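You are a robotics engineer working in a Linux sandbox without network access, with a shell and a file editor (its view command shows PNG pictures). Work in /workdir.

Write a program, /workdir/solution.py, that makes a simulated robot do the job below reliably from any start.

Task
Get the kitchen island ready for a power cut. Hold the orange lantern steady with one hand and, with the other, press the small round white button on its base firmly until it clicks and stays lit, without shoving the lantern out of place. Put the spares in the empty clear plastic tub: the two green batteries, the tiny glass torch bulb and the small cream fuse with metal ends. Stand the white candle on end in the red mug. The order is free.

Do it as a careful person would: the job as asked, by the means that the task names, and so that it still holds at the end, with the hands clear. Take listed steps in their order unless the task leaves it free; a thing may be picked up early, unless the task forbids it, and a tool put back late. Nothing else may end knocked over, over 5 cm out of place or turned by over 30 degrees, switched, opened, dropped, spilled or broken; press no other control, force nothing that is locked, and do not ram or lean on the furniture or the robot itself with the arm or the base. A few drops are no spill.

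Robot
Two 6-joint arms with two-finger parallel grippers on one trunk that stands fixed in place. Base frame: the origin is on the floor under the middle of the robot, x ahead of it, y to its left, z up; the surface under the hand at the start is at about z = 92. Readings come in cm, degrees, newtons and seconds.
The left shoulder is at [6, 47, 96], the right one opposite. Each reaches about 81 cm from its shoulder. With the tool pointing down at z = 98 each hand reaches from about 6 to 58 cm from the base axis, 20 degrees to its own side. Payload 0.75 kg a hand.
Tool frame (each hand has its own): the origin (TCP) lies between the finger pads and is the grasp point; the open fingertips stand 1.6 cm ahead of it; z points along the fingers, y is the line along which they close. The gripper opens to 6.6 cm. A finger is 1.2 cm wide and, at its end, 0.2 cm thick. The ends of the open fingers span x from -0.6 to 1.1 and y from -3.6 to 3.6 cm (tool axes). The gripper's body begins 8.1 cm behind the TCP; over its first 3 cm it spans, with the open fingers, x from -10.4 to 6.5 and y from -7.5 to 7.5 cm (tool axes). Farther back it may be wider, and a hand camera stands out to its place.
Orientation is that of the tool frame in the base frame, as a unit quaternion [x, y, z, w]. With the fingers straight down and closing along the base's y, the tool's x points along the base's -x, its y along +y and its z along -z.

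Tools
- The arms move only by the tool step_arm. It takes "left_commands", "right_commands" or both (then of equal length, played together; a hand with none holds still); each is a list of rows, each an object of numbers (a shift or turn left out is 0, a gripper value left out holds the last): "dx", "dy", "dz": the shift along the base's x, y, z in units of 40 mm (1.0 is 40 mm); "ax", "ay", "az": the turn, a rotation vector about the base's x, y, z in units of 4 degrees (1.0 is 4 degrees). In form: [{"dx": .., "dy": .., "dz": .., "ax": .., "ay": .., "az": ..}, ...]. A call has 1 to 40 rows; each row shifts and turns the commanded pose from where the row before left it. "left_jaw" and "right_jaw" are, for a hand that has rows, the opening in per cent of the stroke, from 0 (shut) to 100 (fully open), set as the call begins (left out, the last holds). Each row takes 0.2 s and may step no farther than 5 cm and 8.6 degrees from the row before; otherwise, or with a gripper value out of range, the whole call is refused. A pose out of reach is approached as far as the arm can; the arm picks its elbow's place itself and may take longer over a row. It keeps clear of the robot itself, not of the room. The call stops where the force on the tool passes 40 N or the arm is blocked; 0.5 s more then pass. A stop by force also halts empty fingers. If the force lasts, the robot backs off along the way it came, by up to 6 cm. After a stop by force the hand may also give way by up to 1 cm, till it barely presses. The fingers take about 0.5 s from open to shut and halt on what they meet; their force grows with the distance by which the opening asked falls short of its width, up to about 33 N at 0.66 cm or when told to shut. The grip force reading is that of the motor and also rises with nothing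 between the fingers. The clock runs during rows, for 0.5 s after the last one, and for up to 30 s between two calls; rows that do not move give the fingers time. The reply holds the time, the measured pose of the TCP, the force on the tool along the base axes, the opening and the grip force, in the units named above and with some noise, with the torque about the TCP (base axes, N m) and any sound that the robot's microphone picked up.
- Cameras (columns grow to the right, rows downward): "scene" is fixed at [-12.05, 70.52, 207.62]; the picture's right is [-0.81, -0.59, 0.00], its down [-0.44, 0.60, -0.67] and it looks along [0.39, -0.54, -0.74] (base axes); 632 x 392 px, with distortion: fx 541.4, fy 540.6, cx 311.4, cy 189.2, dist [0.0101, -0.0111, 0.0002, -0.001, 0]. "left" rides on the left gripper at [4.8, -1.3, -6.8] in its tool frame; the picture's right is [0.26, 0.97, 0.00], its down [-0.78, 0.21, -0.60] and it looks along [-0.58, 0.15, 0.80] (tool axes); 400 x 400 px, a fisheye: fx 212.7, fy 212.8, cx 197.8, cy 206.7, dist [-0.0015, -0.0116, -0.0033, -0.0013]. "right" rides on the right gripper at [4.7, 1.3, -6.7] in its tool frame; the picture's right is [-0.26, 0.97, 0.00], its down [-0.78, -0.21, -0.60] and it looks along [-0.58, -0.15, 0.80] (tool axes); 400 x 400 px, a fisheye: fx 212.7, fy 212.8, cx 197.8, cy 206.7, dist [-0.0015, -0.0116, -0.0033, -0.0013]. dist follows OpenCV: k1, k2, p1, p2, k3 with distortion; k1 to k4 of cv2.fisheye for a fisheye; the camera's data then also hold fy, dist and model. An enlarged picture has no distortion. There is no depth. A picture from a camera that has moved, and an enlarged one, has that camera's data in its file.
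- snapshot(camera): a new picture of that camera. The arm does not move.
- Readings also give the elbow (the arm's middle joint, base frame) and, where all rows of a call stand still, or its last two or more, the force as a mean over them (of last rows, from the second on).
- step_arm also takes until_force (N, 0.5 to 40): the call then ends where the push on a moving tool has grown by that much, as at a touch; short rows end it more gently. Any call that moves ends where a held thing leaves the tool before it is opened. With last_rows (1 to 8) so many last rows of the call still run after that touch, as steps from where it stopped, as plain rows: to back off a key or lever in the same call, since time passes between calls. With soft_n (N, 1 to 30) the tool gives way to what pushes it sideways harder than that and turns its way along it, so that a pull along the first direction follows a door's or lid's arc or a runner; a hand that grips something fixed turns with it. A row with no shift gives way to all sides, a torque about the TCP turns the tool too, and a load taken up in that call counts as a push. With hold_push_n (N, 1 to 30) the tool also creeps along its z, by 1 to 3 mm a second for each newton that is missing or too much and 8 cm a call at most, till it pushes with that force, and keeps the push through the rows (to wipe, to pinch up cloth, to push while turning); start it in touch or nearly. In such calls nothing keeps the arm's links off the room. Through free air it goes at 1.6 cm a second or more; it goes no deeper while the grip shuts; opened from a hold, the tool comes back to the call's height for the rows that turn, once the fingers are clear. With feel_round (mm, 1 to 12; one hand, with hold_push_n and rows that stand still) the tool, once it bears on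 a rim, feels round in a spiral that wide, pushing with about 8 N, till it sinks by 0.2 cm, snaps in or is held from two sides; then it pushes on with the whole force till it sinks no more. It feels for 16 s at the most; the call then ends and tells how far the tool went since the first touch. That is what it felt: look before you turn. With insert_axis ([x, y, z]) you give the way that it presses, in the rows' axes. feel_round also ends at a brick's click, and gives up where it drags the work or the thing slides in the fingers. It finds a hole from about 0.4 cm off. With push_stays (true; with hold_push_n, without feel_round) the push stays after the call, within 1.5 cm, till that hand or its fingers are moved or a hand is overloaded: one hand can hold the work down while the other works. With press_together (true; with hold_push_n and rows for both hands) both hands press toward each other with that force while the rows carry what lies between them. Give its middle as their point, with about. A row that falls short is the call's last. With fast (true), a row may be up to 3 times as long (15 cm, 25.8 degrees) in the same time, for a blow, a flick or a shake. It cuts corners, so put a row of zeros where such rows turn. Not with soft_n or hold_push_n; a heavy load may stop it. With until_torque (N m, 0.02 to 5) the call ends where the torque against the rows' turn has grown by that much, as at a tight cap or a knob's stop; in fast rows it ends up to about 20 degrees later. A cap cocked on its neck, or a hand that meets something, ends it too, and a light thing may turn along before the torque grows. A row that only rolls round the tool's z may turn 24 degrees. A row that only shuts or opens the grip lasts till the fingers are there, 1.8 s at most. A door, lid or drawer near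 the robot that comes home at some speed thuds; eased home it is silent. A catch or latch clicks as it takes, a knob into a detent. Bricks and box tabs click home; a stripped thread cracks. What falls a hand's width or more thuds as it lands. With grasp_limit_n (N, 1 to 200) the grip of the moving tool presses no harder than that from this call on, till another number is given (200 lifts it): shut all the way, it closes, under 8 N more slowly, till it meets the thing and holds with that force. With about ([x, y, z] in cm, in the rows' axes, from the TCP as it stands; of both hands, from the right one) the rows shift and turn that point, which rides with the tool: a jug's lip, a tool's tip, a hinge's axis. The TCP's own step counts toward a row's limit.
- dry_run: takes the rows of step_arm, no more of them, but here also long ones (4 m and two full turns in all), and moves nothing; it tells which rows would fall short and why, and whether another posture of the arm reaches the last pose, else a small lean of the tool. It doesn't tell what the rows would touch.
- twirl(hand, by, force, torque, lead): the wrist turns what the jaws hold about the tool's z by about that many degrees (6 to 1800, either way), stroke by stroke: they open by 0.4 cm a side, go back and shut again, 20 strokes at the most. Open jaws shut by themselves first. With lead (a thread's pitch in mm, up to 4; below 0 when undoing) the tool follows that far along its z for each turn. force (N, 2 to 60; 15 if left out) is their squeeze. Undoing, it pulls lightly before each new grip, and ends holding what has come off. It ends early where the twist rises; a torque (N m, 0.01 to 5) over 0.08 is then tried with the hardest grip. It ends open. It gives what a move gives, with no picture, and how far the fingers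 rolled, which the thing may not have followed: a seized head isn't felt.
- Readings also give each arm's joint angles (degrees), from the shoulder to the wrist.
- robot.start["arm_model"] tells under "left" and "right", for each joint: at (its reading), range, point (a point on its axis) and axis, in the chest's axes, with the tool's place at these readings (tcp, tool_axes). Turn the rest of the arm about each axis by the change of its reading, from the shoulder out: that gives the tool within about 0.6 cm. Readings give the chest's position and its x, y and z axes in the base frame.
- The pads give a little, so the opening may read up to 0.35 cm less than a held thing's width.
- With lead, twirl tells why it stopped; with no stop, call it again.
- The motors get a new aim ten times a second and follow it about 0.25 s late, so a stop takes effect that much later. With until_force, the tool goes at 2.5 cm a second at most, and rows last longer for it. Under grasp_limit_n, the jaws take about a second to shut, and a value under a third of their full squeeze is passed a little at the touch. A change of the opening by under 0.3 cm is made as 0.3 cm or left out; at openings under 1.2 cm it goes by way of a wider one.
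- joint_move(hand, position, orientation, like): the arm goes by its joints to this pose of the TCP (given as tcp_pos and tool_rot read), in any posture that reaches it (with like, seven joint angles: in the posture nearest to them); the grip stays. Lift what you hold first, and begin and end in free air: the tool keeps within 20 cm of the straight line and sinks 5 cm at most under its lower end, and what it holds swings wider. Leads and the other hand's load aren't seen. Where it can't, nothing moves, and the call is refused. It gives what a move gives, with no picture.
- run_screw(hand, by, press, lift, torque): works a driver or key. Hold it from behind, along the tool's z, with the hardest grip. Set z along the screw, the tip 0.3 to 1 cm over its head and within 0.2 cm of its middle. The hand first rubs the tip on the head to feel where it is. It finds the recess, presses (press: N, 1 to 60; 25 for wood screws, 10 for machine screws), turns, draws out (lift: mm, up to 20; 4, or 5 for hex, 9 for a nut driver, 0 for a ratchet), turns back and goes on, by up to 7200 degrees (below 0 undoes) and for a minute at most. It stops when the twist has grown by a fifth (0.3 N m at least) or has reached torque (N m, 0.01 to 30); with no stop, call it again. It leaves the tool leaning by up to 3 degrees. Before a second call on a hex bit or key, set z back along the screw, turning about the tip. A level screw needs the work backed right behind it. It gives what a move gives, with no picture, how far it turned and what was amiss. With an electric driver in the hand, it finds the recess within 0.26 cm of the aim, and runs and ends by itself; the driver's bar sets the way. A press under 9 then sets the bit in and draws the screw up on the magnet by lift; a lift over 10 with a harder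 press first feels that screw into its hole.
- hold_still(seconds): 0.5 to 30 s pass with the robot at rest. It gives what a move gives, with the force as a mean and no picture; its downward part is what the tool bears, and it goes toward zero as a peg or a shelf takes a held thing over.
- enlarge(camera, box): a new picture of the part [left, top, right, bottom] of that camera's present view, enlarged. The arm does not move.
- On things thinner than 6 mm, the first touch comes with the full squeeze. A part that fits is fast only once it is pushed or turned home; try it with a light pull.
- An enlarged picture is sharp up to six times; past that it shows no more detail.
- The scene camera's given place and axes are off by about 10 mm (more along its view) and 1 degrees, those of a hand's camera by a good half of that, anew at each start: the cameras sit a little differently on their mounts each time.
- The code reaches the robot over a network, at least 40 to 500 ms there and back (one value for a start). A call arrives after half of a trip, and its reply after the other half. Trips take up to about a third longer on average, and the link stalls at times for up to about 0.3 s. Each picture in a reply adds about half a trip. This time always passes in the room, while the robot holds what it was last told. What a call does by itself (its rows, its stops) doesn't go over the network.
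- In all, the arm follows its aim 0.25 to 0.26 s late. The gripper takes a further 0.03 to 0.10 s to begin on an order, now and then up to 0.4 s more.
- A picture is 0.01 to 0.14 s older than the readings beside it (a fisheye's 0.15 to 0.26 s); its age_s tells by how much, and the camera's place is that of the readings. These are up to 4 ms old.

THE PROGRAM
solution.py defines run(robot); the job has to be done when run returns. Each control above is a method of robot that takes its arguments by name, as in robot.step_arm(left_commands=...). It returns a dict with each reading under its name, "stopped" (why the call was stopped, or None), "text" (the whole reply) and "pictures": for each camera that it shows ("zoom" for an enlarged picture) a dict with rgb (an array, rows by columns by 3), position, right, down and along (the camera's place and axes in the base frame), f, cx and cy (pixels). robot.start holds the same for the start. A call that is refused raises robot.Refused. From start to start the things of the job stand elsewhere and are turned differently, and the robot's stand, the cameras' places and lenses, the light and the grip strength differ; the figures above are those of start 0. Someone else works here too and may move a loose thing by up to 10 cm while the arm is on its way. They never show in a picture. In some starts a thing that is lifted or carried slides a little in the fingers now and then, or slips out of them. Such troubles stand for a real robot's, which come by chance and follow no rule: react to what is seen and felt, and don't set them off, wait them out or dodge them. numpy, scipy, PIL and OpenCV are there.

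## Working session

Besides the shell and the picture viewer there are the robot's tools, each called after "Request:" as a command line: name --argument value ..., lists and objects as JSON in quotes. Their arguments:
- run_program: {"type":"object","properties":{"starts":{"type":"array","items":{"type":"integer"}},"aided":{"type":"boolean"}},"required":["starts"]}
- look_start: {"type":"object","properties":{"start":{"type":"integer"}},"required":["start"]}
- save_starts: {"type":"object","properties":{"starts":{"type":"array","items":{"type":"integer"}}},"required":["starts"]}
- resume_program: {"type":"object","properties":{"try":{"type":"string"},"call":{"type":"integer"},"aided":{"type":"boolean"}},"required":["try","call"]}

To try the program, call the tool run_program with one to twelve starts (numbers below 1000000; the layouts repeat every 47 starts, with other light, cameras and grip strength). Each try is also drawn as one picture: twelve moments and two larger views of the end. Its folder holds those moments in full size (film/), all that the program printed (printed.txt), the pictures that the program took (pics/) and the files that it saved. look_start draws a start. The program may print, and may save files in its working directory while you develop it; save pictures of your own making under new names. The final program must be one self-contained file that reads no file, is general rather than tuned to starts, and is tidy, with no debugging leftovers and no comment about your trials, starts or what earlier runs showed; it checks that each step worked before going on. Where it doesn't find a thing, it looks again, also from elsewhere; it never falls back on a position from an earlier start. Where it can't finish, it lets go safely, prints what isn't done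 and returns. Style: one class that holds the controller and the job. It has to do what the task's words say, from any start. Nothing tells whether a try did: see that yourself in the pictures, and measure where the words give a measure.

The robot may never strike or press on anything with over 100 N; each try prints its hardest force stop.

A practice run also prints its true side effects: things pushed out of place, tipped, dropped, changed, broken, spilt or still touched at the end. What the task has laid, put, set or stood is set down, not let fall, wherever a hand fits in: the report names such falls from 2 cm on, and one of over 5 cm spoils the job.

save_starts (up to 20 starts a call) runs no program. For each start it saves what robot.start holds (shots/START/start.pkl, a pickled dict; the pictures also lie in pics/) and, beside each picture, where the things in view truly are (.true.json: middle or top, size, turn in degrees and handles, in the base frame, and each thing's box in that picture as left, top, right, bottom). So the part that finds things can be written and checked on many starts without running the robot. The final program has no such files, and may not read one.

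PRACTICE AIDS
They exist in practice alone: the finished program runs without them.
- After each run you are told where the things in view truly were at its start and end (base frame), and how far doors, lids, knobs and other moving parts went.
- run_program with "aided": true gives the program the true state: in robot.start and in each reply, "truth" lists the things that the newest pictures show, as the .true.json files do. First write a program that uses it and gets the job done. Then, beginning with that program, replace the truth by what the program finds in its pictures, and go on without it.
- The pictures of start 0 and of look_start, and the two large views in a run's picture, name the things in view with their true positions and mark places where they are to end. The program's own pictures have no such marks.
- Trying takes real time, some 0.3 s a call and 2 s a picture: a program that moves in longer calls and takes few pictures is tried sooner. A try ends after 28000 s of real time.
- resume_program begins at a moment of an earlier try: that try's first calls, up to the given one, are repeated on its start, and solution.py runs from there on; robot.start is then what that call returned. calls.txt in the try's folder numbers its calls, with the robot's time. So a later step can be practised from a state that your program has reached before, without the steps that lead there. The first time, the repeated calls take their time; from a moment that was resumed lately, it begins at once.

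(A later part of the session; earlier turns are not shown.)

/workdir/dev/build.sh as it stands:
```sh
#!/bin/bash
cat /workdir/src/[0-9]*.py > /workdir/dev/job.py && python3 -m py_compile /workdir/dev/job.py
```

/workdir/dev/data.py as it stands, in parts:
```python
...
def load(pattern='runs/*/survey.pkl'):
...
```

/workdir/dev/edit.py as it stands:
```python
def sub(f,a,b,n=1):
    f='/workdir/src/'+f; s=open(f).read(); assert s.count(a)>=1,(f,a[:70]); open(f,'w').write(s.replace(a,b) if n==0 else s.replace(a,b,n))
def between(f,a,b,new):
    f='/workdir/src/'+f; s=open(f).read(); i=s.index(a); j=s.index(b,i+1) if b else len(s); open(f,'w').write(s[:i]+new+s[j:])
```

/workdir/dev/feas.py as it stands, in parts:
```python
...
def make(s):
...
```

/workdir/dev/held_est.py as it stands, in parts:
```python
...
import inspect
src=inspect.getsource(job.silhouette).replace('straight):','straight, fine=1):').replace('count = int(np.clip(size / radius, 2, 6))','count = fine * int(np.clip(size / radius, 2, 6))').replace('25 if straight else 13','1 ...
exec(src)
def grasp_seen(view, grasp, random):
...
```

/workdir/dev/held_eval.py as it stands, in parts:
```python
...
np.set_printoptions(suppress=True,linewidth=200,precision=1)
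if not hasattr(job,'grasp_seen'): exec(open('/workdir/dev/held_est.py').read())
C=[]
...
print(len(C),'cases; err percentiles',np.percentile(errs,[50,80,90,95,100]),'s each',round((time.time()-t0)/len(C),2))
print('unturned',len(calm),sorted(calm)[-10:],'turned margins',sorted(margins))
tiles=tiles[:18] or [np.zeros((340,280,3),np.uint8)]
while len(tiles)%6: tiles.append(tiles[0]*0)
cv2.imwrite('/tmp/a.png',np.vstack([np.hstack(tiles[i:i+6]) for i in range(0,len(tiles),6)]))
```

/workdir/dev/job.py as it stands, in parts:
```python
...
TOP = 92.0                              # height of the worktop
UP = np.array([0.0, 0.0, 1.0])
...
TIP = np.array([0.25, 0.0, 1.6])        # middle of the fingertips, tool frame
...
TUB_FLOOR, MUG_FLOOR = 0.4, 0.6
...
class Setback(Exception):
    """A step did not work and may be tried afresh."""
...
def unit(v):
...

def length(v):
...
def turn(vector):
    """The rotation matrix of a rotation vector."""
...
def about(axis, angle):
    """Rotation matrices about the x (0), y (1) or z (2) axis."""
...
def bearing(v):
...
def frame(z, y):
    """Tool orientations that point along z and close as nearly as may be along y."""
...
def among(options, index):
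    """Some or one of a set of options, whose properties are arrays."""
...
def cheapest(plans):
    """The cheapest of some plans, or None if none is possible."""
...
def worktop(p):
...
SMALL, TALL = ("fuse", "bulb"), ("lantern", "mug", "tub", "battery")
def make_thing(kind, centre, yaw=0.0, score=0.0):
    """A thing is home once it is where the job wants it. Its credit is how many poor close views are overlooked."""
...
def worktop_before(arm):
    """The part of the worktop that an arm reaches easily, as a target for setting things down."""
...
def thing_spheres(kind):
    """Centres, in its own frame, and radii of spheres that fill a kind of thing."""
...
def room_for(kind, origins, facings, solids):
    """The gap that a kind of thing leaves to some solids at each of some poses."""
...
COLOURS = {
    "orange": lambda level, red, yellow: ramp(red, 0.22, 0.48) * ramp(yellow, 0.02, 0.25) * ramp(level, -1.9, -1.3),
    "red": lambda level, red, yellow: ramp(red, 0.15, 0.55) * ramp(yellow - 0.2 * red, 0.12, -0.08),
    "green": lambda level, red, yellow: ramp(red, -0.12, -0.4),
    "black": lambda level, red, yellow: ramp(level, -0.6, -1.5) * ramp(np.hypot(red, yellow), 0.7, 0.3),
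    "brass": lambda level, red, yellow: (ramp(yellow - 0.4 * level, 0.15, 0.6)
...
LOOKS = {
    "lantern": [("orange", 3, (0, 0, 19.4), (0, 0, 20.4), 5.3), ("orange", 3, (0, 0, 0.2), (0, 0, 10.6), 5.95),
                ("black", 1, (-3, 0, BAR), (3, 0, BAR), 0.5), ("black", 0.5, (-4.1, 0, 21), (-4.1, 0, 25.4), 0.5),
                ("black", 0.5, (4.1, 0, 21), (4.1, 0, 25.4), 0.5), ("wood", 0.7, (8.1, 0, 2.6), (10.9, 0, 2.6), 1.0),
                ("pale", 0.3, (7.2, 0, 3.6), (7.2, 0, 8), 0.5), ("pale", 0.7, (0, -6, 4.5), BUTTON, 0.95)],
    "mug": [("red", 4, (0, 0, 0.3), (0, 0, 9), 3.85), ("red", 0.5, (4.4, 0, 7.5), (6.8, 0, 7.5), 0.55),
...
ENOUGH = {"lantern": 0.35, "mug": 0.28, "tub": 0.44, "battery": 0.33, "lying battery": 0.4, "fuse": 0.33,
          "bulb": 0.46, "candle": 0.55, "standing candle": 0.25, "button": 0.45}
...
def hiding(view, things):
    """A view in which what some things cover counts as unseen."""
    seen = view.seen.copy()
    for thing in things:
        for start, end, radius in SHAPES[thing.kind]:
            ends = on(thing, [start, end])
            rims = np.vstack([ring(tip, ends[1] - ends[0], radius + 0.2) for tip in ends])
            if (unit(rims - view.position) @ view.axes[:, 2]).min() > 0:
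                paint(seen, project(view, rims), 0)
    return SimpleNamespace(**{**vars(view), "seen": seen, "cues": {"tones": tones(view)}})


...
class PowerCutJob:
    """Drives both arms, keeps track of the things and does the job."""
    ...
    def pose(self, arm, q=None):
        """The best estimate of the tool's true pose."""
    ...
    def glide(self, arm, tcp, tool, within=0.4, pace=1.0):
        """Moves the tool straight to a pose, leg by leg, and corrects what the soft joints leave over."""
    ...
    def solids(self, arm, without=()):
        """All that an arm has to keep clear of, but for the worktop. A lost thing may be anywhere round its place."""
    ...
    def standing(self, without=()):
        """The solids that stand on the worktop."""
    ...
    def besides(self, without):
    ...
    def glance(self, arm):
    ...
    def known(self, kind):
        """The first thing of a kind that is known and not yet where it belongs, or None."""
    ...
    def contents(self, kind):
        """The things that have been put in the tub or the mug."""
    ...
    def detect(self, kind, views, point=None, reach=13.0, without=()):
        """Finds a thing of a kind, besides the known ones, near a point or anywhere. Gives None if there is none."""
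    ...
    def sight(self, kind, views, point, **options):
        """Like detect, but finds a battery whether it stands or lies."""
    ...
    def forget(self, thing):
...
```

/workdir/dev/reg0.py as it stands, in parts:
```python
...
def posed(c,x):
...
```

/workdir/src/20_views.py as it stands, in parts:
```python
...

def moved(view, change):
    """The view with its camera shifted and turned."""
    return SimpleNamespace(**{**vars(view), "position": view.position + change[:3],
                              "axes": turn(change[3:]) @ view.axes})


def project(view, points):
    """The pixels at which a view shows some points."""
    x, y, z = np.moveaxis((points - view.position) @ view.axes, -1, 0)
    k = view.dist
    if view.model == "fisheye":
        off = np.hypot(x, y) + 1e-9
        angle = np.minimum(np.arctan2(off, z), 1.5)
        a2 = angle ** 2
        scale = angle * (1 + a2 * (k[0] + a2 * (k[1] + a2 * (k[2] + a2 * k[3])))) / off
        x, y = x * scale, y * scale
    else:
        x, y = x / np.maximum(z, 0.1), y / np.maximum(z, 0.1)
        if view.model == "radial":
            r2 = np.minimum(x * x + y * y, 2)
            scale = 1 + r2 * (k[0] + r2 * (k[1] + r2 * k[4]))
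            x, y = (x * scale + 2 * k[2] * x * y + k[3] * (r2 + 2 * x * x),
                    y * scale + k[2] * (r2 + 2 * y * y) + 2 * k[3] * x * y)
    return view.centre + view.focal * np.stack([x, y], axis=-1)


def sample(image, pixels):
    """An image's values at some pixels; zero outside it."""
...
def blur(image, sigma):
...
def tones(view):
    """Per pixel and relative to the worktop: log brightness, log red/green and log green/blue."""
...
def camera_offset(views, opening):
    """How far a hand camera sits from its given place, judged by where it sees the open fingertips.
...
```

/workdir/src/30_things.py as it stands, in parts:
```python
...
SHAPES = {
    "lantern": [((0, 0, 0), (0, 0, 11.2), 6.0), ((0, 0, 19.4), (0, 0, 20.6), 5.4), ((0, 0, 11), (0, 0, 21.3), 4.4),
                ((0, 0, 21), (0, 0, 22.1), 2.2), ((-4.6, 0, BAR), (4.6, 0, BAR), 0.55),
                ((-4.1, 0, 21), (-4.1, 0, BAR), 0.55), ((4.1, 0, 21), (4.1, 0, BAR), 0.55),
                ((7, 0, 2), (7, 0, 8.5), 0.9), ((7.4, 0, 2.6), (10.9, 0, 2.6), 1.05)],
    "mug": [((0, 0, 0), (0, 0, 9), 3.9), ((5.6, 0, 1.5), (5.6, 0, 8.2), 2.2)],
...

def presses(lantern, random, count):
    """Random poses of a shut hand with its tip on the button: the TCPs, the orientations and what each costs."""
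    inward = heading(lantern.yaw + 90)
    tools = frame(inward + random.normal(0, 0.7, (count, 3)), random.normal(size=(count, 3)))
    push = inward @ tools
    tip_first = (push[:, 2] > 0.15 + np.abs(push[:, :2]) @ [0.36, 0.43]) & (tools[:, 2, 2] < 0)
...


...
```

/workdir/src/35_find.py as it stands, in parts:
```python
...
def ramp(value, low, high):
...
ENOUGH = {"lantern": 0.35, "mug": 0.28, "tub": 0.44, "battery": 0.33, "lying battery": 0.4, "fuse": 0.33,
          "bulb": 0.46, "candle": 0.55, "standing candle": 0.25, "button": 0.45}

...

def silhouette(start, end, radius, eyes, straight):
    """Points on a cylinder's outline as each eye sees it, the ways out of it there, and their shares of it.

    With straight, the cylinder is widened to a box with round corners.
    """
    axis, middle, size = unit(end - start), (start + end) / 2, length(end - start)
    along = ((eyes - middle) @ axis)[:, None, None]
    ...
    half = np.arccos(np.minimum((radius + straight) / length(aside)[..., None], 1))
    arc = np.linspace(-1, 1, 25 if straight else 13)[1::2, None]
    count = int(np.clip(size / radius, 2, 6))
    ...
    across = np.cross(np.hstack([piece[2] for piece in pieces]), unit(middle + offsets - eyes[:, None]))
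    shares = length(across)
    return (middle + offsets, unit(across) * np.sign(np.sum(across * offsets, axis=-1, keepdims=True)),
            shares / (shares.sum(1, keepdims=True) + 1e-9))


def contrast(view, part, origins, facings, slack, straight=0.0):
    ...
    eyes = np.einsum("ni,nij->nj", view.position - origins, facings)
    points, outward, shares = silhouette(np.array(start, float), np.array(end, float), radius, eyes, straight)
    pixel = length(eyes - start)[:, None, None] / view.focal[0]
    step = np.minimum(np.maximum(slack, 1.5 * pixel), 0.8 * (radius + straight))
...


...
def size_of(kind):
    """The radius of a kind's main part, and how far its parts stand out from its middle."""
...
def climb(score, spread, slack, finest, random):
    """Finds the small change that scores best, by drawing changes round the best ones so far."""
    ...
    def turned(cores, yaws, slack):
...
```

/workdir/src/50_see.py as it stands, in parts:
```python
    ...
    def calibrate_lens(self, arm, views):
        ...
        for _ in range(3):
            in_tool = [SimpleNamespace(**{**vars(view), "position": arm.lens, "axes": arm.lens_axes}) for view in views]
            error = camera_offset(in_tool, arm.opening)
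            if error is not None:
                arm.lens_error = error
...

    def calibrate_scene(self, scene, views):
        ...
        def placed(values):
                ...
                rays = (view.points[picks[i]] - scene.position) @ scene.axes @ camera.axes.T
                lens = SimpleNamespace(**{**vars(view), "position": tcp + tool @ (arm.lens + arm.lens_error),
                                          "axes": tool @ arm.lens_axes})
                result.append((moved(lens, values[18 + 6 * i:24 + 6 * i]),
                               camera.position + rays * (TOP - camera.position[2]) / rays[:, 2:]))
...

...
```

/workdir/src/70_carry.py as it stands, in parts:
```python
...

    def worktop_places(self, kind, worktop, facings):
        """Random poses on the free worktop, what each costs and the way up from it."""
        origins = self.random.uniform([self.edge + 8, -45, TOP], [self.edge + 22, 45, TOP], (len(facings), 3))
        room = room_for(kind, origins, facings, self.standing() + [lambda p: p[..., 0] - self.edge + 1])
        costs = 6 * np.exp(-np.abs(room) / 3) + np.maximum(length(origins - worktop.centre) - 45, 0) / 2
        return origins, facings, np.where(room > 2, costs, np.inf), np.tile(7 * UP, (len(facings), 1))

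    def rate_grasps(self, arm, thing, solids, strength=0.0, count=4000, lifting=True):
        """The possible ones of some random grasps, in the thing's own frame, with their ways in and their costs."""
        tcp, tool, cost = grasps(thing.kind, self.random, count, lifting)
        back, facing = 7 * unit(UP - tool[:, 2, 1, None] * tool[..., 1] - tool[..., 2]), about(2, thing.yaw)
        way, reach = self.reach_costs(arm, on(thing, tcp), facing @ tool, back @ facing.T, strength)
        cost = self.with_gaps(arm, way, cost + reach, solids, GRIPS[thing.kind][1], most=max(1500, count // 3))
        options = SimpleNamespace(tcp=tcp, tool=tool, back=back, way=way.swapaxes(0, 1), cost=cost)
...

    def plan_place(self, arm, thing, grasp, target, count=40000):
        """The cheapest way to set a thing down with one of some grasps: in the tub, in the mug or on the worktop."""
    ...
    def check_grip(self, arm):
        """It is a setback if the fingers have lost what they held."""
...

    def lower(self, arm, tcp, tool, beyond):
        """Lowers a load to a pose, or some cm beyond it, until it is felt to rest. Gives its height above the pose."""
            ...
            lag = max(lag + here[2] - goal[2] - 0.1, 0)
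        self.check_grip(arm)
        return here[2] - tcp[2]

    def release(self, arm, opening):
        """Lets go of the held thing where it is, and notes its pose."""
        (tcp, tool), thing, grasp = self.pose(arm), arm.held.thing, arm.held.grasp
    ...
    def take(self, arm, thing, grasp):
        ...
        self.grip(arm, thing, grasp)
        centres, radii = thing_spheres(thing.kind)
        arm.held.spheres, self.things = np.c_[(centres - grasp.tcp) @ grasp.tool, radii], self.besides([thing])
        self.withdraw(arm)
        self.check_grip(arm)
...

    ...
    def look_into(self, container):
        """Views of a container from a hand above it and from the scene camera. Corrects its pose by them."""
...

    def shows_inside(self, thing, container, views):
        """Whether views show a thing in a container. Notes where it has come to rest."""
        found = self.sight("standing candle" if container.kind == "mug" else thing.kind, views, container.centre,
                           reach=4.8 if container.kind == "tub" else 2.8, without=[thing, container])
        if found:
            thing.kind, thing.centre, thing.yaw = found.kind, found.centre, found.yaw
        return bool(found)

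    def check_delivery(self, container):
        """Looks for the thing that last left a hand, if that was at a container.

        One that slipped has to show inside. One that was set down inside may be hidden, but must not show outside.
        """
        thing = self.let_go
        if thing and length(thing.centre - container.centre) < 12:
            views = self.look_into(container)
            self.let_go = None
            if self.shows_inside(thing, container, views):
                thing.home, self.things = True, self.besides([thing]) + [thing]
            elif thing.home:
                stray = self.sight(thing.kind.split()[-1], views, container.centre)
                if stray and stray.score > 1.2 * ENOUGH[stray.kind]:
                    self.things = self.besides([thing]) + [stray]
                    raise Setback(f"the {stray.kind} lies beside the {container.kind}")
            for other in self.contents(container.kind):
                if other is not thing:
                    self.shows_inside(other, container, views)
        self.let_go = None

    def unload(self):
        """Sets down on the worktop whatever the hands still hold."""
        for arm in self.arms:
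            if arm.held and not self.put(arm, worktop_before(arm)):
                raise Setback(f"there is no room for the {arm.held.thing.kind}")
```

```bash
cd /workdir; cat dev/feas.py | head -30; PYTHONPATH=dev python3 - <<'EOF'
from edit import sub, between
# helper for a view at another pose
between('20_views.py','def moved(view, change):','def project(','''def posed(view, position, axes):
    """The view with its camera at another pose."""
    return SimpleNamespace(**{**vars(view), "position": position, "axes": axes})


def moved(view, change):
    """The view with its camera shifted and turned."""
    return posed(view, view.position + change[:3], turn(change[3:]) @ view.axes)


''')
sub('50_see.py','''            in_tool = [SimpleNamespace(**{**vars(view), "position": arm.lens, "axes": arm.lens_axes}) for view in views]
            error = camera_offset(in_tool, arm.opening)
''','''            error = camera_offset([posed(view, arm.lens, arm.lens_axes) for view in views], arm.opening)
''')
sub('50_see.py','''                lens = SimpleNamespace(**{**vars(view), "position": tcp + tool @ (arm.lens + arm.lens_error),
                                          "axes": tool @ arm.lens_axes})
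''','''                lens = posed(view, tcp + tool @ (arm.lens + arm.lens_error), tool @ arm.lens_axes)
''')
# silhouette: finer, with lengths
sub('35_find.py','''def silhouette(start, end, radius, eyes, straight):
    """Points on a cylinder's outline as each eye sees it, the ways out of it there, and their shares of it.

    With straight, the cylinder is widened to a box with round corners.
''','''def silhouette(start, end, radius, eyes, straight=0.0, fine=1):
    """Points on a cylinder's outline as each eye sees it, the ways out of it there, and the lengths they stand for.

    With straight, the cylinder is widened to a box with round corners. With fine, there are more points.
''')
sub('35_find.py','np.linspace(-1, 1, 25 if straight else 13)[1::2, None]','np.linspace(-1, 1, 12 * (fine + bool(straight)) + 1)[1::2, None]')
sub('35_find.py','count = int(np.clip(size / radius, 2, 6))','count = fine * int(np.clip(size / radius, 2, 6))')
sub('35_find.py','''    shares = length(across)
    return (middle + offsets, unit(across) * np.sign(np.sum(across * offsets, axis=-1, keepdims=True)),
            shares / (shares.sum(1, keepdims=True) + 1e-9))
''','''    return middle + offsets, unit(across) * np.sign(np.sum(across * offsets, axis=-1, keepdims=True)), length(across)
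''')
sub('35_find.py','''    points, outward, shares = silhouette(np.array(start, float), np.array(end, float), radius, eyes, straight)
''','''    points, outward, lengths = silhouette(np.array(start, float), np.array(end, float), radius, eyes, straight)
    shares = lengths / (lengths.sum(1, keepdims=True) + 1e-9)
''')
sub('35_find.py','"standing candle": 0.25','"standing candle": 0.35')
s=open('/workdir/src/35_find.py').read()
s=s.rstrip('\n')+'''


def candle_shift(view, grasp, random):
    """How the candle has turned and shifted in a grasp, by a view in the tool frame. Its wax is smooth and grey."""
    foot, tip, radius = (np.array(part, float) for part in SHAPES["candle"][0])
    tone = blur(tones(view), 0.7)
    grey = ramp(length(tone[..., 1:]), 0.4, 0.2)
    rough = np.sqrt(np.abs(cv2.cornerMinEigenVal(blur(np.exp(tone[..., 0]), 1.2), 5)))
    layers = np.dstack([tone, grey, grey * ramp(rough, 0.007, 0.003), view.seen])

    def scores(changes, slack):
        tcps, tools = swivelled(grasp, changes)
        eyes = tcps + tools @ view.position
        points, outward, lengths = silhouette(foot, tip, radius, eyes, fine=4)
        across = points + np.multiply.outer([-0.6, -slack, slack, 0.6], outward) - tcps[:, None]
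        values = sample(layers, project(view, across @ tools))
        (deep, inner, outer, _), (greys, waxes, seen) = values[..., :3], np.moveaxis(values[..., 3:], -1, 0)
        edges = greys[1] * ramp(length(inner - outer) - length(inner - deep), 0, 0.2)
        fits = waxes[0] - 0.45 + seen[2] * (edges - 0.4 + 0.5 * seen[3] * (waxes[0] - waxes[3]))
        unlikely = 0.12 * ramp(np.abs(changes[:, 0]), 15, 30) + changes[:, 1:] ** 2 @ [0.04, 0.6, 0.6]
        through_hand = np.sum((foot - tcps) * tools[..., 2], axis=1) < -7
        return np.sum(fits * seen[0] * lengths / length(points - eyes[:, None]), axis=1) - unlikely - 9 * through_hand

    grid = np.array([[angle, slide, 0, 0] for angle in range(-118, 119, 4) for slide in (-2, -1, 0, 1)], float)
    fits = []
    for first in [np.zeros(4)] + [sector[scores(sector, 0.25).argmax()] for sector in np.split(grid, 5)]:
        change, score = climb(lambda c, slack: scores(first + c, slack) / 2, [6, 0.5, 0.12, 0.15], 0.22, 0.07, random)
        fits.append((score, first + change))
    return max(fits, key=lambda fit: fit[0])[1]
'''
open('/workdir/src/35_find.py','w').write(s)
sub('30_things.py','''def presses(lantern''','''def swivelled(grasp, changes):
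    """The TCPs and orientations of a grasp once the thing has turned by an angle between the pads and shifted."""
    pads, tools = TIP - [0, 0, 0.9], grasp.tool @ about(1, changes[..., 0])
    return grasp.tcp + grasp.tool @ pads - tools @ pads + changes[..., 1:], tools


def presses(lantern''')
EOF
bash dev/build.sh
python3 - <<'EOF'
s=open('/workdir/dev/held_eval.py').read()
s=s.replace("if not hasattr(job,'grasp_seen'): exec(open('/workdir/dev/held_est.py').read())","""def grasp_seen(v,g,r):
    t,R=swivelled(g,candle_shift(v,g,r)); return SimpleNamespace(tcp=t,tool=R),0,0""")
s=s.replace("'turned margins',sorted(margins)","len(margins),'turned'")
open('/workdir/dev/held_eval.py','w').write(s)
EOF
python3 dev/held_eval.py -t
```

```text
import sys,pickle,time; sys.path.insert(0,'/workdir/dev')
from job import *
import truth,aid
np.set_printoptions(precision=1,suppress=True,linewidth=200)
class F(PowerCutJob):
    def joints(s,arm): return s.rest[arm.name]
def make(s):
    j=F(SimpleNamespace(start=pickle.load(open(f'/workdir/shots/{s}/start.pkl','rb')))); j.rest={a.name:j.rest_posture(a) for a in j.arms}
    T=truth.things(s); j.things=aid.from_truth(T)
    dr=[t for t in T if 'drawer' in t['name'] and t.get('handles')]; gl=[t for t in T if t['name']=='juice glass']
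    j.edge=pickle.load(open('/workdir/dev/edges.pkl','rb'))[s]
    return j
if __name__=='__main__':
  for s in map(int,sys.argv[1:]):
    j=make(s); t0=time.time()
    j.things=[t for t in j.things if t.kind in('lantern','tub','mug')]
    m=j.known('mug'); j.things.append(make_thing('standing candle',m.centre))
    L=j.known('lantern'); j.lantern_place=make_thing('lantern',L.centre,L.yaw)
    g=j.pressing_pose(L); t1=time.time()-t0; p=j.plan_press(g); out=''
    if g is not L:
        for n in range(8):
            if length(g.centre-L.centre)<0.1 and abs(wrap(g.yaw-L.yaw))<1: break
            sh=j.plan_shift(L,g); st=sh and cheapest(j.plan_stroke(a,L,sh) for a in j.arms)
            if not st: out+=' STUCK'; break
            out+=f' [{st.arm.name[0]} {st.last}/{len(sh.yaws)-1} lift{sh.lift} y{st.grasp.tool[2,1]:.1f} b{st.grasp.way[0,2]:.0f}]'; L.centre,L.yaw=sh.centres[st.last],sh.yaws[st.last]
    P=j.lantern_place
    print(f'{s:2d} e{j.edge:.0f} {t1:.0f}s L{P.centre[:2]}{P.yaw:.0f} shift {length(g.centre-P.centre):.1f} turn {wrap(g.yaw-P.yaw):.0f}',p and f'{p.presser.name} {p.cost:.1f} bend {p.posture[2]:.0f}/{p.grasp.way[0,2]:.0f}',out,flush=True)
036_start300 66 true 90 (foot 7) est 96 score 0.00 old 0.00 slide [-2.  -0.  -0.2]
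036_start300 68 true 95 (foot 12) est 92 score 0.00 old 0.00 slide [ 0.9 -0.  -0.1]
036_start300 73 true 92 (foot 8) est 93 score 0.00 old 0.00 slide [-0.2  0.1 -0.1]
036_start300 75 true 96 (foot 13) est 91 score 0.00 old 0.00 slide [ 1.3  0.1 -0. ]
036_start300 80 true 96 (foot 13) est 88 score 0.00 old 0.00 slide [ 1.3  0.  -0.1]
036_start300 82 true 95 (foot 12) est 92 score 0.00 old 0.00 slide [ 1.3  0.1 -0.1]
036_start300 87 true 97 (foot 14) est 89 score 0.00 old 0.00 slide [ 1.3  0.1 -0. ]
036_start300 89 true 96 (foot 13) est 93 score 0.00 old 0.00 slide [-0.1  0.1 -0.1]
037_start302 66 true 94 (foot 4) est 103 score 0.00 old 0.00 slide [-2.7  0.  -0. ]
037_start302 68 true 102 (foot 11) est 99 score 0.00 old 0.00 slide [ 1.3  0.  -0.1]
037_start302 75 true 18 (foot -72) est 25 score 0.00 old 0.00 slide [-2.1 -0.1  0.1]
037_start302 80 true 88 (foot -2) est 94 score 0.00 old 0.00 slide [ 0.8 -0.1 -0.2]
037_start302 82 true 95 (foot 4) est 94 score 0.00 old 0.00 slide [ 0.9 -0.1 -0.2]
037_start308 84 true -66 (foot 26) est -63 score 0.00 old 0.00 slide [0. 0. 0.]
037_start308 86 true -64 (foot 28) est -65 score 0.00 old 0.00 slide [ 1.7  0.1 -0. ]
144 cases; err percentiles [ 2.6  5.5  7.8  8.2 11. ] s each 0.42
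unturned 129 [12, 12, 12, 13, 14, 14, 15, 15, 15, 15] 15 turned
```

```bash
cd /workdir; python3 dev/held_eval.py -v | awk '{e=$8; if (e<0) e=-e; if (e>=8 && e<20) print}'
```

```text
036_start11011 72 true -8 (foot 76) est -12 score 0.00 old 0.00 slide [ 0.5 -0.  -0.2]
036_start11011 74 true -6 (foot 78) est -12 score 0.00 old 0.00 slide [ 0.4 -0.1 -0.1]
036_start11011 79 true -12 (foot 72) est -13 score 0.00 old 0.00 slide [ 0.2 -0.   0. ]
036_start11011 81 true -10 (foot 75) est -14 score 0.00 old 0.00 slide [1.3 0.  0.1]
036_start11011 86 true -13 (foot 71) est -15 score 0.00 old 0.00 slide [ 0.4 -0.  -0.1]
036_start11011 89 true -14 (foot 70) est -15 score 0.00 old 0.00 slide [ 0.3 -0.   0.1]
037_start302 73 true 13 (foot -78) est 15 score 0.00 old 0.00 slide [0.5 0.  0.1]
037_start307 68 true 4 (foot -81) est 9 score 0.00 old 0.00 slide [ 0.2 -0.   0. ]
037_start307 73 true 9 (foot -75) est 14 score 0.00 old 0.00 slide [0.2 0.  0.1]
037_start307 75 true 8 (foot -76) est 15 score 0.00 old 0.00 slide [ 0.2  0.  -0.1]
037_start307 83 true 12 (foot -72) est 12 score 0.00 old 0.00 slide [ 0.2 -0.   0. ]
```

```bash
cd /workdir; PYTHONPATH=dev python3 - <<'EOF'
from edit import sub, between
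sub('35_find.py','''    return max(fits, key=lambda fit: fit[0])[1]
''','''    angle, slide = max(fits, key=lambda fit: fit[0])[1][:2]
    return np.array([angle, max(slide, 0), 0, 0])       # its weight can only draw it out foot first
''')
between('70_carry.py','    def worktop_places(','    def rate_grasps(','''    def worktop_places(self, kind, worktop, facings):
        """Random poses on the free worktop, what each costs and the way up from it. The candle's top may be raised."""
        count = len(facings)
        origins = self.random.uniform([self.edge + 8, -45, TOP], [self.edge + 22, 45, TOP], (count, 3))
        room = room_for(kind, origins, facings, self.standing() + [lambda p: p[..., 0] - self.edge + 1])
        tilts = (kind == "candle") * np.maximum(self.random.uniform(-40, 40, count), 0)
        costs = 6 * np.exp(-np.abs(room) / 3) + np.maximum(length(origins - worktop.centre) - 45, 0) / 2 + tilts
        foot = facings @ SHAPES[kind][0][0]
        facings = facings @ about(1, -tilts)
        origins += foot - facings @ SHAPES[kind][0][0]
        return origins, facings, np.where(room > 2, costs, np.inf), np.tile(7 * UP, (count, 1))

''')
sub('70_carry.py','''    def lower(self, arm''','''    def note_load(self, arm):
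        """Notes the room that the held thing takes up in the tool frame."""
        (centres, radii), grasp = thing_spheres(arm.held.thing.kind), arm.held.grasp
        arm.held.spheres = np.c_[(centres - grasp.tcp) @ grasp.tool, radii]

    def check_candle(self, arm):
        """It is a setback if the candle has turned between the fingers. Notes how it is held now."""
        grasp, arm.held.spheres = arm.held.grasp, np.zeros((0, 4))      # or the view would leave it out
        shift = candle_shift(posed(self.glance(arm), arm.lens + arm.lens_error, arm.lens_axes), grasp, self.random)
        turned = abs(shift[0]) > 10
        grasp.tcp, grasp.tool = swivelled(grasp, turned * shift)
        self.note_load(arm)
        if turned:
            raise Setback("the candle has turned between the fingers")

    def lower(self, arm''')
sub('70_carry.py','''        self.check_grip(arm)
        self.glide(arm, tcp + place.back, place.tool, within=0.7)
''','''        self.check_grip(arm)
        if thing.kind == "candle":
            self.check_candle(arm)
        self.glide(arm, tcp + place.back, place.tool, within=0.7)
''')
sub('70_carry.py','''        centres, radii = thing_spheres(thing.kind)
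        arm.held.spheres, self.things = np.c_[(centres - grasp.tcp) @ grasp.tool, radii], self.besides([thing])
''','''        self.note_load(arm)
        self.things = self.besides([thing])
''')
between('70_carry.py','    def shows_inside(','    def unload(','''    def shows_inside(self, thing, container, views):
        """Whether views show a thing in a container. Notes where it has come to rest.

        A small thing is judged from above alone, as the tub's walls blur it.
        """
        if container.kind == "mug":
            found = self.detect("standing candle", views, container.centre, reach=2.8, without=[thing, container])
        else:
            views = [posed(view, view.position - TUB_FLOOR * UP, view.axes) for view in views]
            found = self.sight(thing.kind, views[:1] if thing.kind in SMALL else views, container.centre,
                               reach=5.5, without=[thing, container])
        if not found or np.abs((found.centre - container.centre) @ about(2, container.yaw)).max() > 5.4:
            return False
        thing.kind, thing.centre, thing.yaw = found.kind, found.centre, found.yaw
        return True

    def find_inside(self, thing, container):
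        """Looks into a container, a few times if need be, and tells whether a thing shows among its contents."""
        for _ in range(3):
            views, others = self.look_into(container), self.contents(container.kind)
            everything = [thing] + [other for other in others if other is not thing]
            shown = [each for each in sorted(everything, key=lambda each: -size_of(each.kind)[0])
                     if self.shows_inside(each, container, views)]
            if any(each is thing for each in shown):
                return True
        return False

    def check_delivery(self, container):
        """Looks for the thing that last left a hand, if that was at a container. Unless it shows inside, it is lost."""
        thing = self.let_go
        inside = thing and length(thing.centre - container.centre) < 12 and self.find_inside(thing, container)
        self.let_go = None
        if inside:
            thing.home, self.things = True, self.besides([thing]) + [thing]
        elif thing and thing.home:
            self.forget(thing)
            raise Setback(f"the {thing.kind} does not show in the {container.kind}")

''')
EOF
bash dev/build.sh
cat > dev/feas5.py <<'EOF'
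import sys; sys.path.insert(0,'/workdir/dev')
from feas import *
for s in map(int,sys.argv[1:]):
    j=make(s); j.things=[t for t in j.things if t.kind in('lantern','tub','mug','candle')]
    c,m=j.known('candle'),j.known('mug')
    plan=cheapest(j.plan_place(a,c,j.rate_grasps(a,c,j.solids(a)),m) for a in j.arms)
    if not plan: print(s,'no direct plan'); continue
    arm=plan.arm; j.things=j.besides([c]); foot=bearing((-plan.grasp.tool[0])[[2,0]]); out=''
    for share in (0.25,0.5,0.75,1.0):
        g=among(plan.grasp,None); best=None
        for sign in (1,-1):
            t,R=swivelled(plan.grasp,np.array([sign*share*foot,0,0,0]))
            if best is None or abs(bearing((-R[0])[[2,0]]))<abs(bearing((-best[1][0])[[2,0]])): best=t,R
        g.tcp,g.tool=best[0][None],best[1][None]; g.way=plan.posture[None,None]
        centres,radii=thing_spheres('candle')
        arm.held=SimpleNamespace(thing=c,grasp=g,tried=[],spheres=np.c_[(centres-best[0])@best[1],radii])
        p=cheapest([j.plan_place(arm,c,g,m)]); w=cheapest([j.plan_place(arm,c,g,worktop_before(arm))])
        out+=f" | {bearing((-best[1][0])[[2,0]]):4.0f} mug {'Y' if p else '-'} top {f'{np.degrees(np.arcsin((w.origin[2]-TOP)/8)):2.0f}' if w else '--'}"
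    print(f'{s:2d} {arm.name:5s} foot {foot:4.0f}'+out,flush=True)
EOF
python3 dev/feas5.py $(seq 0 2 46) > /tmp/o1.txt & python3 dev/feas5.py $(seq 1 2 45) > /tmp/o2.txt; wait; sort -n /tmp/o1.txt /tmp/o2.txt
```

```text
 0 right foot  -86 |  -64 mug Y top  0 |  -43 mug Y top  0 |  -21 mug Y top  7 |    0 mug Y top 16
 1 right foot   65 |   49 mug Y top  0 |   32 mug Y top  6 |   16 mug - top 17 |   -0 mug - top 24
 2 right foot   91 |   68 mug Y top  0 |   45 mug Y top  1 |   23 mug Y top 13 |    0 mug Y top 25
 3 right foot   87 |   65 mug Y top  0 |   43 mug Y top  4 |   22 mug Y top 15 |    0 mug - top 28
 4 right foot  -74 |  -56 mug Y top  0 |  -37 mug Y top  0 |  -19 mug Y top  9 |   -0 mug Y top 16
 5 right foot  -86 |  -64 mug Y top  0 |  -43 mug Y top  0 |  -21 mug Y top  6 |    0 mug - top 17
 6 right foot  -61 |  -46 mug Y top  0 |  -30 mug - top  4 |  -15 mug - top  8 |    0 mug - top 15
 7 right foot  109 |   82 mug Y top  0 |   55 mug Y top  0 |   27 mug - top 11 |    0 mug - top 25
 8 right foot  -82 |  -61 mug Y top  0 |  -41 mug Y top  0 |  -20 mug - top  6 |   -0 mug - top 15
 9 right foot  -59 |  -44 mug Y top  0 |  -30 mug Y top  2 |  -15 mug Y top  9 |    0 mug - top 17
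10 right foot   76 |   57 mug Y top  0 |   38 mug Y top  4 |   19 mug Y top 14 |    0 mug - top 24
11 right foot   98 |   73 mug Y top  0 |   49 mug Y top  0 |   24 mug Y top 11 |   -0 mug - top 25
12 right foot  -82 |  -61 mug Y top  0 |  -41 mug Y top  0 |  -20 mug Y top  7 |   -0 mug Y top 17
13 right foot   93 |   70 mug Y top  0 |   47 mug Y top  0 |   23 mug Y top 14 |   -0 mug Y top 27
14 right foot   91 |   68 mug Y top  0 |   45 mug Y top  1 |   23 mug Y top 13 |    0 mug - top 26
15 right foot   91 |   68 mug Y top  0 |   45 mug Y top  1 |   23 mug - top 12 |    0 mug - top 26
16 right foot   77 |   58 mug Y top  0 |   38 mug Y top  4 |   19 mug - top 16 |    0 mug - top 25
17 right foot  -88 |  -66 mug Y top  0 |  -44 mug Y top  0 |  -22 mug Y top  7 |   -0 mug - top 15
18 right foot  -72 |  -54 mug Y top  0 |  -36 mug Y top  0 |  -18 mug Y top  9 |    0 mug - top 18
19 right foot   90 |   67 mug Y top  0 |   45 mug Y top  1 |   22 mug - top 14 |   -0 mug - top 26
20 right foot   91 |   68 mug Y top  0 |   45 mug Y top  1 |   23 mug - top 14 |    0 mug - top 26
21 right foot  -82 |  -61 mug Y top  0 |  -41 mug Y top  0 |  -20 mug - top  7 |   -0 mug - top 15
22 right foot   76 |   57 mug Y top  0 |   38 mug Y top  6 |   19 mug Y top 15 |    0 mug - top 24
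23 right foot  -59 |  -44 mug Y top  0 |  -30 mug Y top  5 |  -15 mug Y top  9 |    0 mug Y top 17
24 right foot   91 |   68 mug Y top  0 |   45 mug Y top  2 |   23 mug Y top 13 |    0 mug Y top 26
25 right foot   90 |   68 mug Y top  0 |   45 mug Y top  1 |   23 mug Y top 13 |   -0 mug Y top 26
26 right foot   91 |   68 mug Y top  0 |   45 mug Y top  2 |   23 mug Y top 15 |    0 mug - top 25
27 right foot  -86 |  -64 mug Y top  0 |  -43 mug Y top  0 |  -21 mug - top  7 |    0 mug - top 15
28 right foot  -75 |  -56 mug Y top  0 |  -37 mug Y top  0 |  -19 mug Y top  7 |    0 mug Y top 16
29 right foot  -85 |  -64 mug Y top  0 |  -43 mug Y top  0 |  -21 mug - top  8 |    0 mug - top 17
30 right foot   58 |   44 mug Y top  1 |   29 mug Y top 10 |   15 mug Y top 17 |   -0 mug - top 26
31 right foot  -87 |  -65 mug Y top  0 |  -43 mug Y top  0 |  -22 mug Y top  8 |   -0 mug Y top 18
32 right foot   90 |   68 mug Y top  0 |   45 mug Y top  2 |   23 mug Y top 12 |   -0 mug - top 26
33 right foot   78 |   58 mug Y top  0 |   39 mug Y top  5 |   19 mug - top 15 |    0 mug - top 26Traceback (most recent call last):
  File "/workdir/dev/feas5.py", line 4, in <module>
    j=make(s); j.things=[t for t in j.things if t.kind in('lantern','tub','mug','candle')]
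  File "/workdir/dev/feas.py", line 8, in make
    j=F(SimpleNamespace(start=pickle.load(open(f'/workdir/shots/{s}/start.pkl','rb')))); j.rest={a.name:j.rest_posture(a) for a in j.arms}
                                          ~~~~^^^^^^^^^^^^^^^^^^^^^^^^^^^^^^^^^^^^^^
FileNotFoundError: [Errno 2] No such file or directory: '/workdir/shots/35/start.pkl'
Traceback (most recent call last):
  File "/workdir/dev/feas5.py", line 4, in <module>
    j=make(s); j.things=[t for t in j.things if t.kind in('lantern','tub','mug','candle')]
  File "/workdir/dev/feas.py", line 8, in make
    j=F(SimpleNamespace(start=pickle.load(open(f'/workdir/shots/{s}/start.pkl','rb')))); j.rest={a.name:j.rest_posture(a) for a in j.arms}
                                          ~~~~^^^^^^^^^^^^^^^^^^^^^^^^^^^^^^^^^^^^^^
FileNotFoundError: [Errno 2] No such file or directory: '/workdir/shots/34/start.pkl'
```

```bash
cd /workdir; PYTHONPATH=dev python3 - <<'EOF'
from edit import sub, between
sub('70_carry.py','''        facings = facings @ about(1, -tilts)
''','''        facings = facings @ about(1, -tilts) @ about(0, 180 * (tilts > 0) * self.random.integers(0, 2, count))
''')
EOF
bash dev/build.sh; python3 dev/feas5.py 1 3 7 14 19 33 8 > /tmp/o1.txt &
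cat > dev/inside_eval3.py <<'EOF'
import sys,glob,pickle; sys.path.insert(0,'/workdir/dev')
import job
from job import *
res={}
for f in sorted(glob.glob('/workdir/runs/*/inside.pkl')):
    for c in pickle.load(open(f,'rb')):
        s=PowerCutJob.__new__(PowerCutJob); s.things=c['things']; s.edge=c['edge']; s.random=np.random.default_rng(0)
        tub=s.known('tub'); t=next((x for x in s.things if x.kind==c['let_go'].kind),c['let_go'])
        looks=[c['views'],[],[]]; s.look_into=lambda cont: looks.pop(0)
        r=s.find_inside(t,tub)
        T=[x for x in c['truth'] if x.kind==t.kind]; inside=bool(T) and length(T[0].centre-tub.centre)<6.5
        res.setdefault((t.kind,bool(inside),r),[]).append((f.split('/')[-2],c['n'],round(float(length(T[0].centre-t.centre)),1) if T else None))
        if t.kind=='fuse':      # the bulb is not in yet: is one seen all the same?
            b=make_thing('bulb',tub.centre); looks=[c['views'],[],[]]; t.home=True
            res.setdefault(('absent bulb',False,s.find_inside(b,tub)),[]).append((f.split('/')[-2],c['n'],0))
for k,v in res.items(): print(k,len(v),v if len(v)<8 else sorted(x[2] or 0 for x in v)[-5:])
EOF
python3 dev/inside_eval3.py; wait; cat /tmp/o1.txt
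```

```text
('fuse', True, True) 55 [0.8, 0.8, 1.0, 1.1, 1.3]
('absent bulb', False, False) 53 [0, 0, 0, 0, 0]
('bulb', True, True) 52 [1.7, 1.9, 1.9, 1.9, 2.9]
('bulb', True, False) 3 [('027_start200', 90, 3.1), ('032_start34', 89, 1.1), ('032_start39', 94, 1.0)]
('absent bulb', False, True) 3 [('028_start199', 58, 0), ('029_start208', 57, 0), ('029_start211', 57, 0)]
('fuse', False, False) 1 [('029_start214', 45, 6.3)]
 1 right foot   65 |   49 mug Y top  0 |   32 mug Y top  8 |   16 mug - top 16 |   -0 mug - top 34
 3 right foot   87 |   65 mug Y top  0 |   43 mug Y top  3 |   22 mug Y top 14 |    0 mug - top 32
 7 right foot  109 |   82 mug Y top  0 |   55 mug Y top  0 |   27 mug - top 10 |    0 mug - top 33
14 right foot   91 |   68 mug Y top  0 |   45 mug Y top  2 |   23 mug Y top 12 |    0 mug - top 31
19 right foot   90 |   67 mug Y top  0 |   45 mug Y top  1 |   22 mug - top 14 |   -0 mug - top 32
33 right foot   78 |   58 mug Y top  0 |   39 mug Y top  5 |   19 mug - top 16 |    0 mug - top 32
 8 right foot  -82 |  -61 mug Y top  0 |  -41 mug Y top  0 |  -20 mug - top  8 |   -0 mug - top 16
```

```bash
cd /workdir; cat > /tmp/ab.py <<'EOF'
import sys,glob,pickle; sys.path.insert(0,'/workdir/dev')
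import job
from job import *
np.set_printoptions(precision=1,suppress=True)
tiles=[]
for run,n in [('028_start199', 58), ('029_start208', 57), ('029_start211', 57),('027_start200', 90), ('032_start34', 89), ('032_start39', 94)]:
    c=next(c for c in pickle.load(open(f'/workdir/runs/{run}/inside.pkl','rb')) if c['n']==n)
    s=PowerCutJob.__new__(PowerCutJob); s.things=c['things']; s.edge=c['edge']; s.random=np.random.default_rng(0)
    tub=s.known('tub'); t=next((x for x in s.things if x.kind==c['let_go'].kind),None); print(run,'let go',c['let_go'].kind,'in things',t is not None)
    t=t or c['let_go']; looks=[c['views'],[],[]]; s.look_into=lambda cont: looks.pop(0); s.find_inside(t,tub); b=t
    if t.kind=='fuse':
        t.home=True; s.things=s.besides([t])+[t]; b=make_thing('bulb',tub.centre); looks=[c['views'],[],[]]; print('  bulb seen',s.find_inside(b,tub),b.centre-tub.centre)
    v=c['views'][0]; px=project(v,tub.centre+UP); h=8*v.focal[0]/length(v.position-tub.centre); k=200/h
    im=cv2.warpAffine(np.ascontiguousarray(v.rgb[...,::-1]),np.array([[k,0,200-k*px[0]],[0,k,200-k*px[1]]]),(400,400),flags=cv2.INTER_CUBIC)
    q=(project(v,b.centre+UP)-px)*k+200; cv2.circle(im,tuple(q.astype(int).tolist()),30,(0,0,255),1); cv2.putText(im,run,(3,15),0,0.5,(0,0,255),1); tiles.append(im)
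cv2.imwrite('/tmp/a.png',np.vstack([np.hstack(tiles[:3]),np.hstack(tiles[3:])]))
EOF
python3 /tmp/ab.py
```

```text
028_start199 let go fuse in things True
  bulb seen True [-4.8 -4.7  0. ]
029_start208 let go fuse in things True
  bulb seen True [-4.4 -3.8  0. ]
029_start211 let go fuse in things True
  bulb seen True [-4.8  1.4  0. ]
027_start200 let go bulb in things True
032_start34 let go bulb in things True
032_start39 let go bulb in things True
```

View /tmp/a.png

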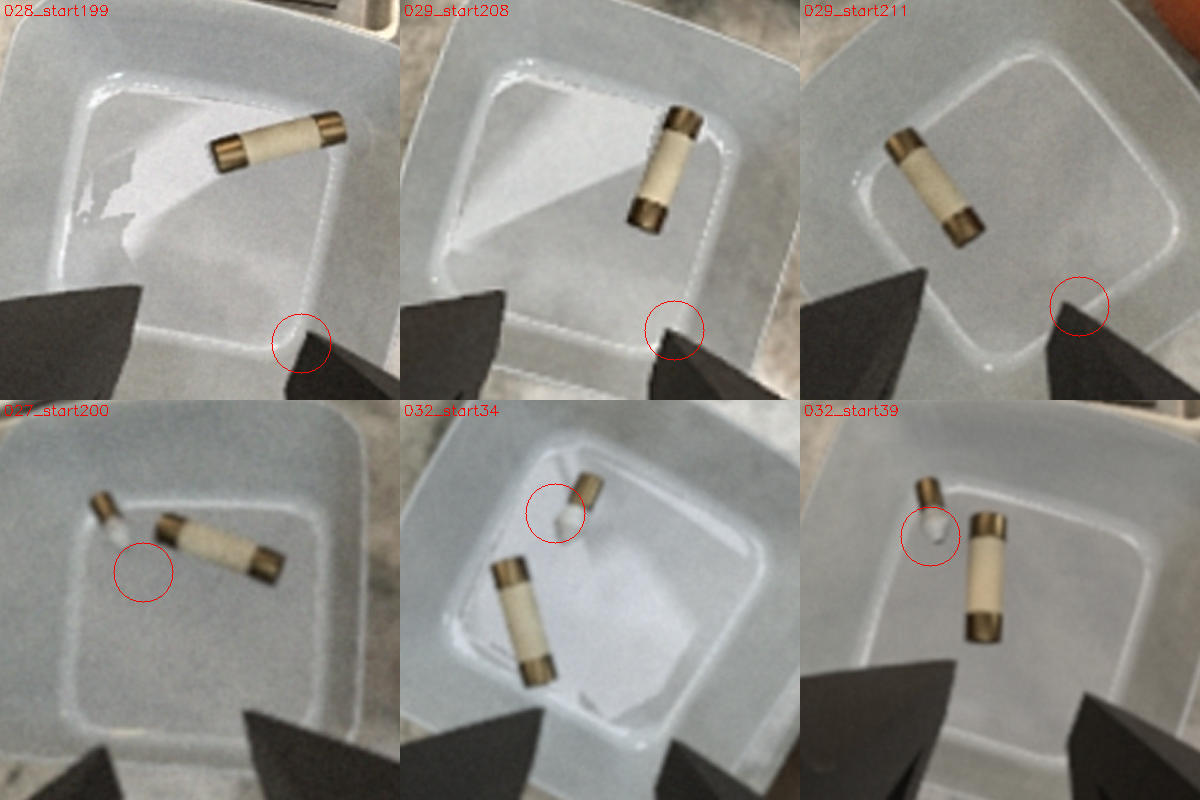

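```bash
cd /workdir; cat dev/evalfind.py; cat > dev/inside_eval4.py <<'EOF'
import sys,glob,pickle; sys.path.insert(0,'/workdir/dev')
import job
from job import *
lo,hi=float(sys.argv[1]),float(sys.argv[2])
old=COLOURS['brass']; COLOURS['brass']=lambda l,r,y: old(l,r,y)*ramp(y,lo,hi)
LOOKS['cap']=LOOKS['bulb'][:1]; ENOUGH['cap']=0; ENOUGH['bulb']=0
pos,neg,fs=[],[],[]
for f in sorted(glob.glob('/workdir/runs/*/inside.pkl')):
    for c in pickle.load(open(f,'rb')):
        s=PowerCutJob.__new__(PowerCutJob); s.things=c['things']; s.edge=c['edge']; s.random=np.random.default_rng(0)
        tub=s.known('tub'); views=[posed(v,v.position-TUB_FLOOR*UP,v.axes) for v in c['views'][:1]]
        s.things=[x for x in s.things if x.kind!='fuse' and (x.kind!='bulb' or not x.home)]
        fuse=s.detect('fuse',views,tub.centre,reach=5.5,without=[tub]); s.things+=[fuse]*bool(fuse); fs.append(round(fuse.score,2) if fuse else 0)
        T=[x for x in c['truth'] if x.kind=='bulb']; inside=bool(T) and length(T[0].centre-tub.centre)<6.5
        out=[s.detect(k,views,tub.centre,reach=5.5,without=[tub]) for k in ('bulb','cap')]
        out=[o if o and np.abs((o.centre-tub.centre)@about(2,tub.yaw)).max()<5.4 else None for o in out]
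        sc=[o.score if o else 0 for o in out]; err=[round(float(length(o.centre-T[0].centre)),1) if o and inside else -1 for o in out]
        (pos if inside else neg).append((*np.round(sc,2).tolist(),*err,f.split('/')[-2],c['n']))
print(sys.argv[1:],len(pos),'pos',len(neg),'neg; fuse',sorted(fs)[:8])
for k in (0,1):
    print(' pos',k,[(p[k],p[2+k]) for p in sorted(pos,key=lambda p:p[k])[:8]]); print(' neg',k,[(p[k],p[4][:3]+p[4][9:]) for p in sorted(neg,key=lambda p:-p[k])[:5]])
EOF
python3 dev/inside_eval4.py -9 -8 > /tmp/o1.txt & python3 dev/inside_eval4.py 0.1 0.25; wait; cat /tmp/o1.txt;  python3 dev/inside_eval4.py 0.05 0.2 > /tmp/o1.txt & python3 dev/inside_eval4.py 0.15 0.3; wait; cat /tmp/o1.txt
```

```text
import sys,time; sys.path.insert(0,'/workdir/dev')
from data import *
import job
kinds=sys.argv[1].split(','); mode=sys.argv[2]; part=int(sys.argv[3]) if len(sys.argv)>3 else None
seen=set()
for n,(s,D,T) in enumerate(load('runs/*/survey.pkl')):
    if part is not None and n%2!=part: continue
    for v in D['views']: v.cues={}
    views={'all':D['views'],'scene':D['views'][:1],'hand':D['views'][1:]}[mode]
    J=PowerCutJob.__new__(PowerCutJob); J.edge=D['edge']; J.random=np.random.default_rng(0); out=''
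    keep=dict(job.ENOUGH)
    for k in kinds:
        order=['lantern','mug','battery','tub','candle','fuse','bulb']
        before=[settle(t,views,0.7,J.random) for t in T if t.kind in order[:order.index(k)]]
        J.things=before
        trues=[settle(t,J.unhidden(views),0.7,J.random) for t in T if t.kind==k]
        J.things=before+trues
        job.ENOUGH[k]=0
        f=J.detect(k,views)
        job.ENOUGH.update(keep)
        out+=f' {k[:3]} '+'/'.join(f'{t.score:.2f}' for t in trues)+(f' false {f.score:.2f}@{f.centre[0]-J.edge:.0f},{f.centre[1]:.0f}' if f else ' false -')
    print(f'{s:3d} L{s%47:2d}',out,flush=True)
['0.1', '0.25'] 55 pos 56 neg; fuse [0, 0, 0, 0, 0.36, 0.37, 0.37, 0.38]
 pos 0 [(0.24, 1.5), (0.37, 0.6), (0.4, 0.4), (0.41, 0.7), (0.42, 1.0), (0.43, 0.3), (0.44, 1.2), (0.45, 0.4)]
 neg 0 [(0.51, '027200'), (0.47, '03234'), (0.23, '029214'), (0.19, '027189'), (0.19, '028206')]
 pos 1 [(0.0, -1), (0.35, 0.5), (0.35, 1.2), (0.41, 0.5), (0.43, 1.0), (0.53, 0.2), (0.55, 0.3), (0.55, 0.5)]
 neg 1 [(0.77, '027200'), (0.61, '03234'), (0.0, '027189'), (0.0, '027190'), (0.0, '027191')]
['-9', '-8'] 55 pos 56 neg; fuse [0, 0.44, 0.45, 0.47, 0.51, 0.52, 0.53, 0.53]
 pos 0 [(0.37, 1.2), (0.42, 0.7), (0.45, 1.2), (0.47, 0.3), (0.48, 0.4), (0.49, 1.0), (0.49, 0.8), (0.51, 0.6)]
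 neg 0 [(0.59, '029208'), (0.57, '028199'), (0.52, '029211'), (0.32, '027194'), (0.32, '03511011')]
 pos 1 [(0.52, 0.5), (0.53, 1.2), (0.56, 0.4), (0.57, 0.8), (0.6, 0.2), (0.61, 0.6), (0.62, 0.8), (0.64, 0.2)]
 neg 1 [(0.46, '030237'), (0.43, '027189'), (0.41, '027190'), (0.37, '028198'), (0.36, '03239')]
['0.15', '0.3'] 55 pos 56 neg; fuse [0, 0, 0, 0, 0, 0, 0, 0.34]
 pos 0 [(0.32, 0.6), (0.32, 0.7), (0.38, 0.9), (0.39, 4.7), (0.39, 0.3), (0.4, 0.2), (0.4, 0.3), (0.4, 1.0)]
 neg 0 [(0.44, '027200'), (0.4, '027193'), (0.37, '03234'), (0.23, '029214'), (0.19, '027189')]
 pos 1 [(0.0, -1), (0.29, 1.1), (0.37, 1.0), (0.4, 0.2), (0.44, 0.2), (0.45, 3.3), (0.45, 0.4), (0.45, 0.6)]
 neg 1 [(0.66, '027200'), (0.45, '027193'), (0.42, '03234'), (0.0, '027189'), (0.0, '027190')]
['0.05', '0.2'] 55 pos 56 neg; fuse [0, 0.34, 0.34, 0.38, 0.4, 0.44, 0.44, 0.48]
 pos 0 [(0.33, 0.5), (0.38, 0.7), (0.42, 0.8), (0.44, 1.2), (0.45, 0.3), (0.46, 1.0), (0.47, 0.7), (0.47, 1.3)]
 neg 0 [(0.21, '029214'), (0.2, '027189'), (0.2, '027194'), (0.2, '028196'), (0.19, '028206')]
 pos 1 [(0.0, -1), (0.0, -1), (0.44, 0.5), (0.44, 0.8), (0.45, 1.2), (0.51, 1.3), (0.54, 0.4), (0.55, 0.8)]
 neg 1 [(0.0, '027189'), (0.0, '027190'), (0.0, '027191'), (0.0, '027192'), (0.0, '027193')]
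```

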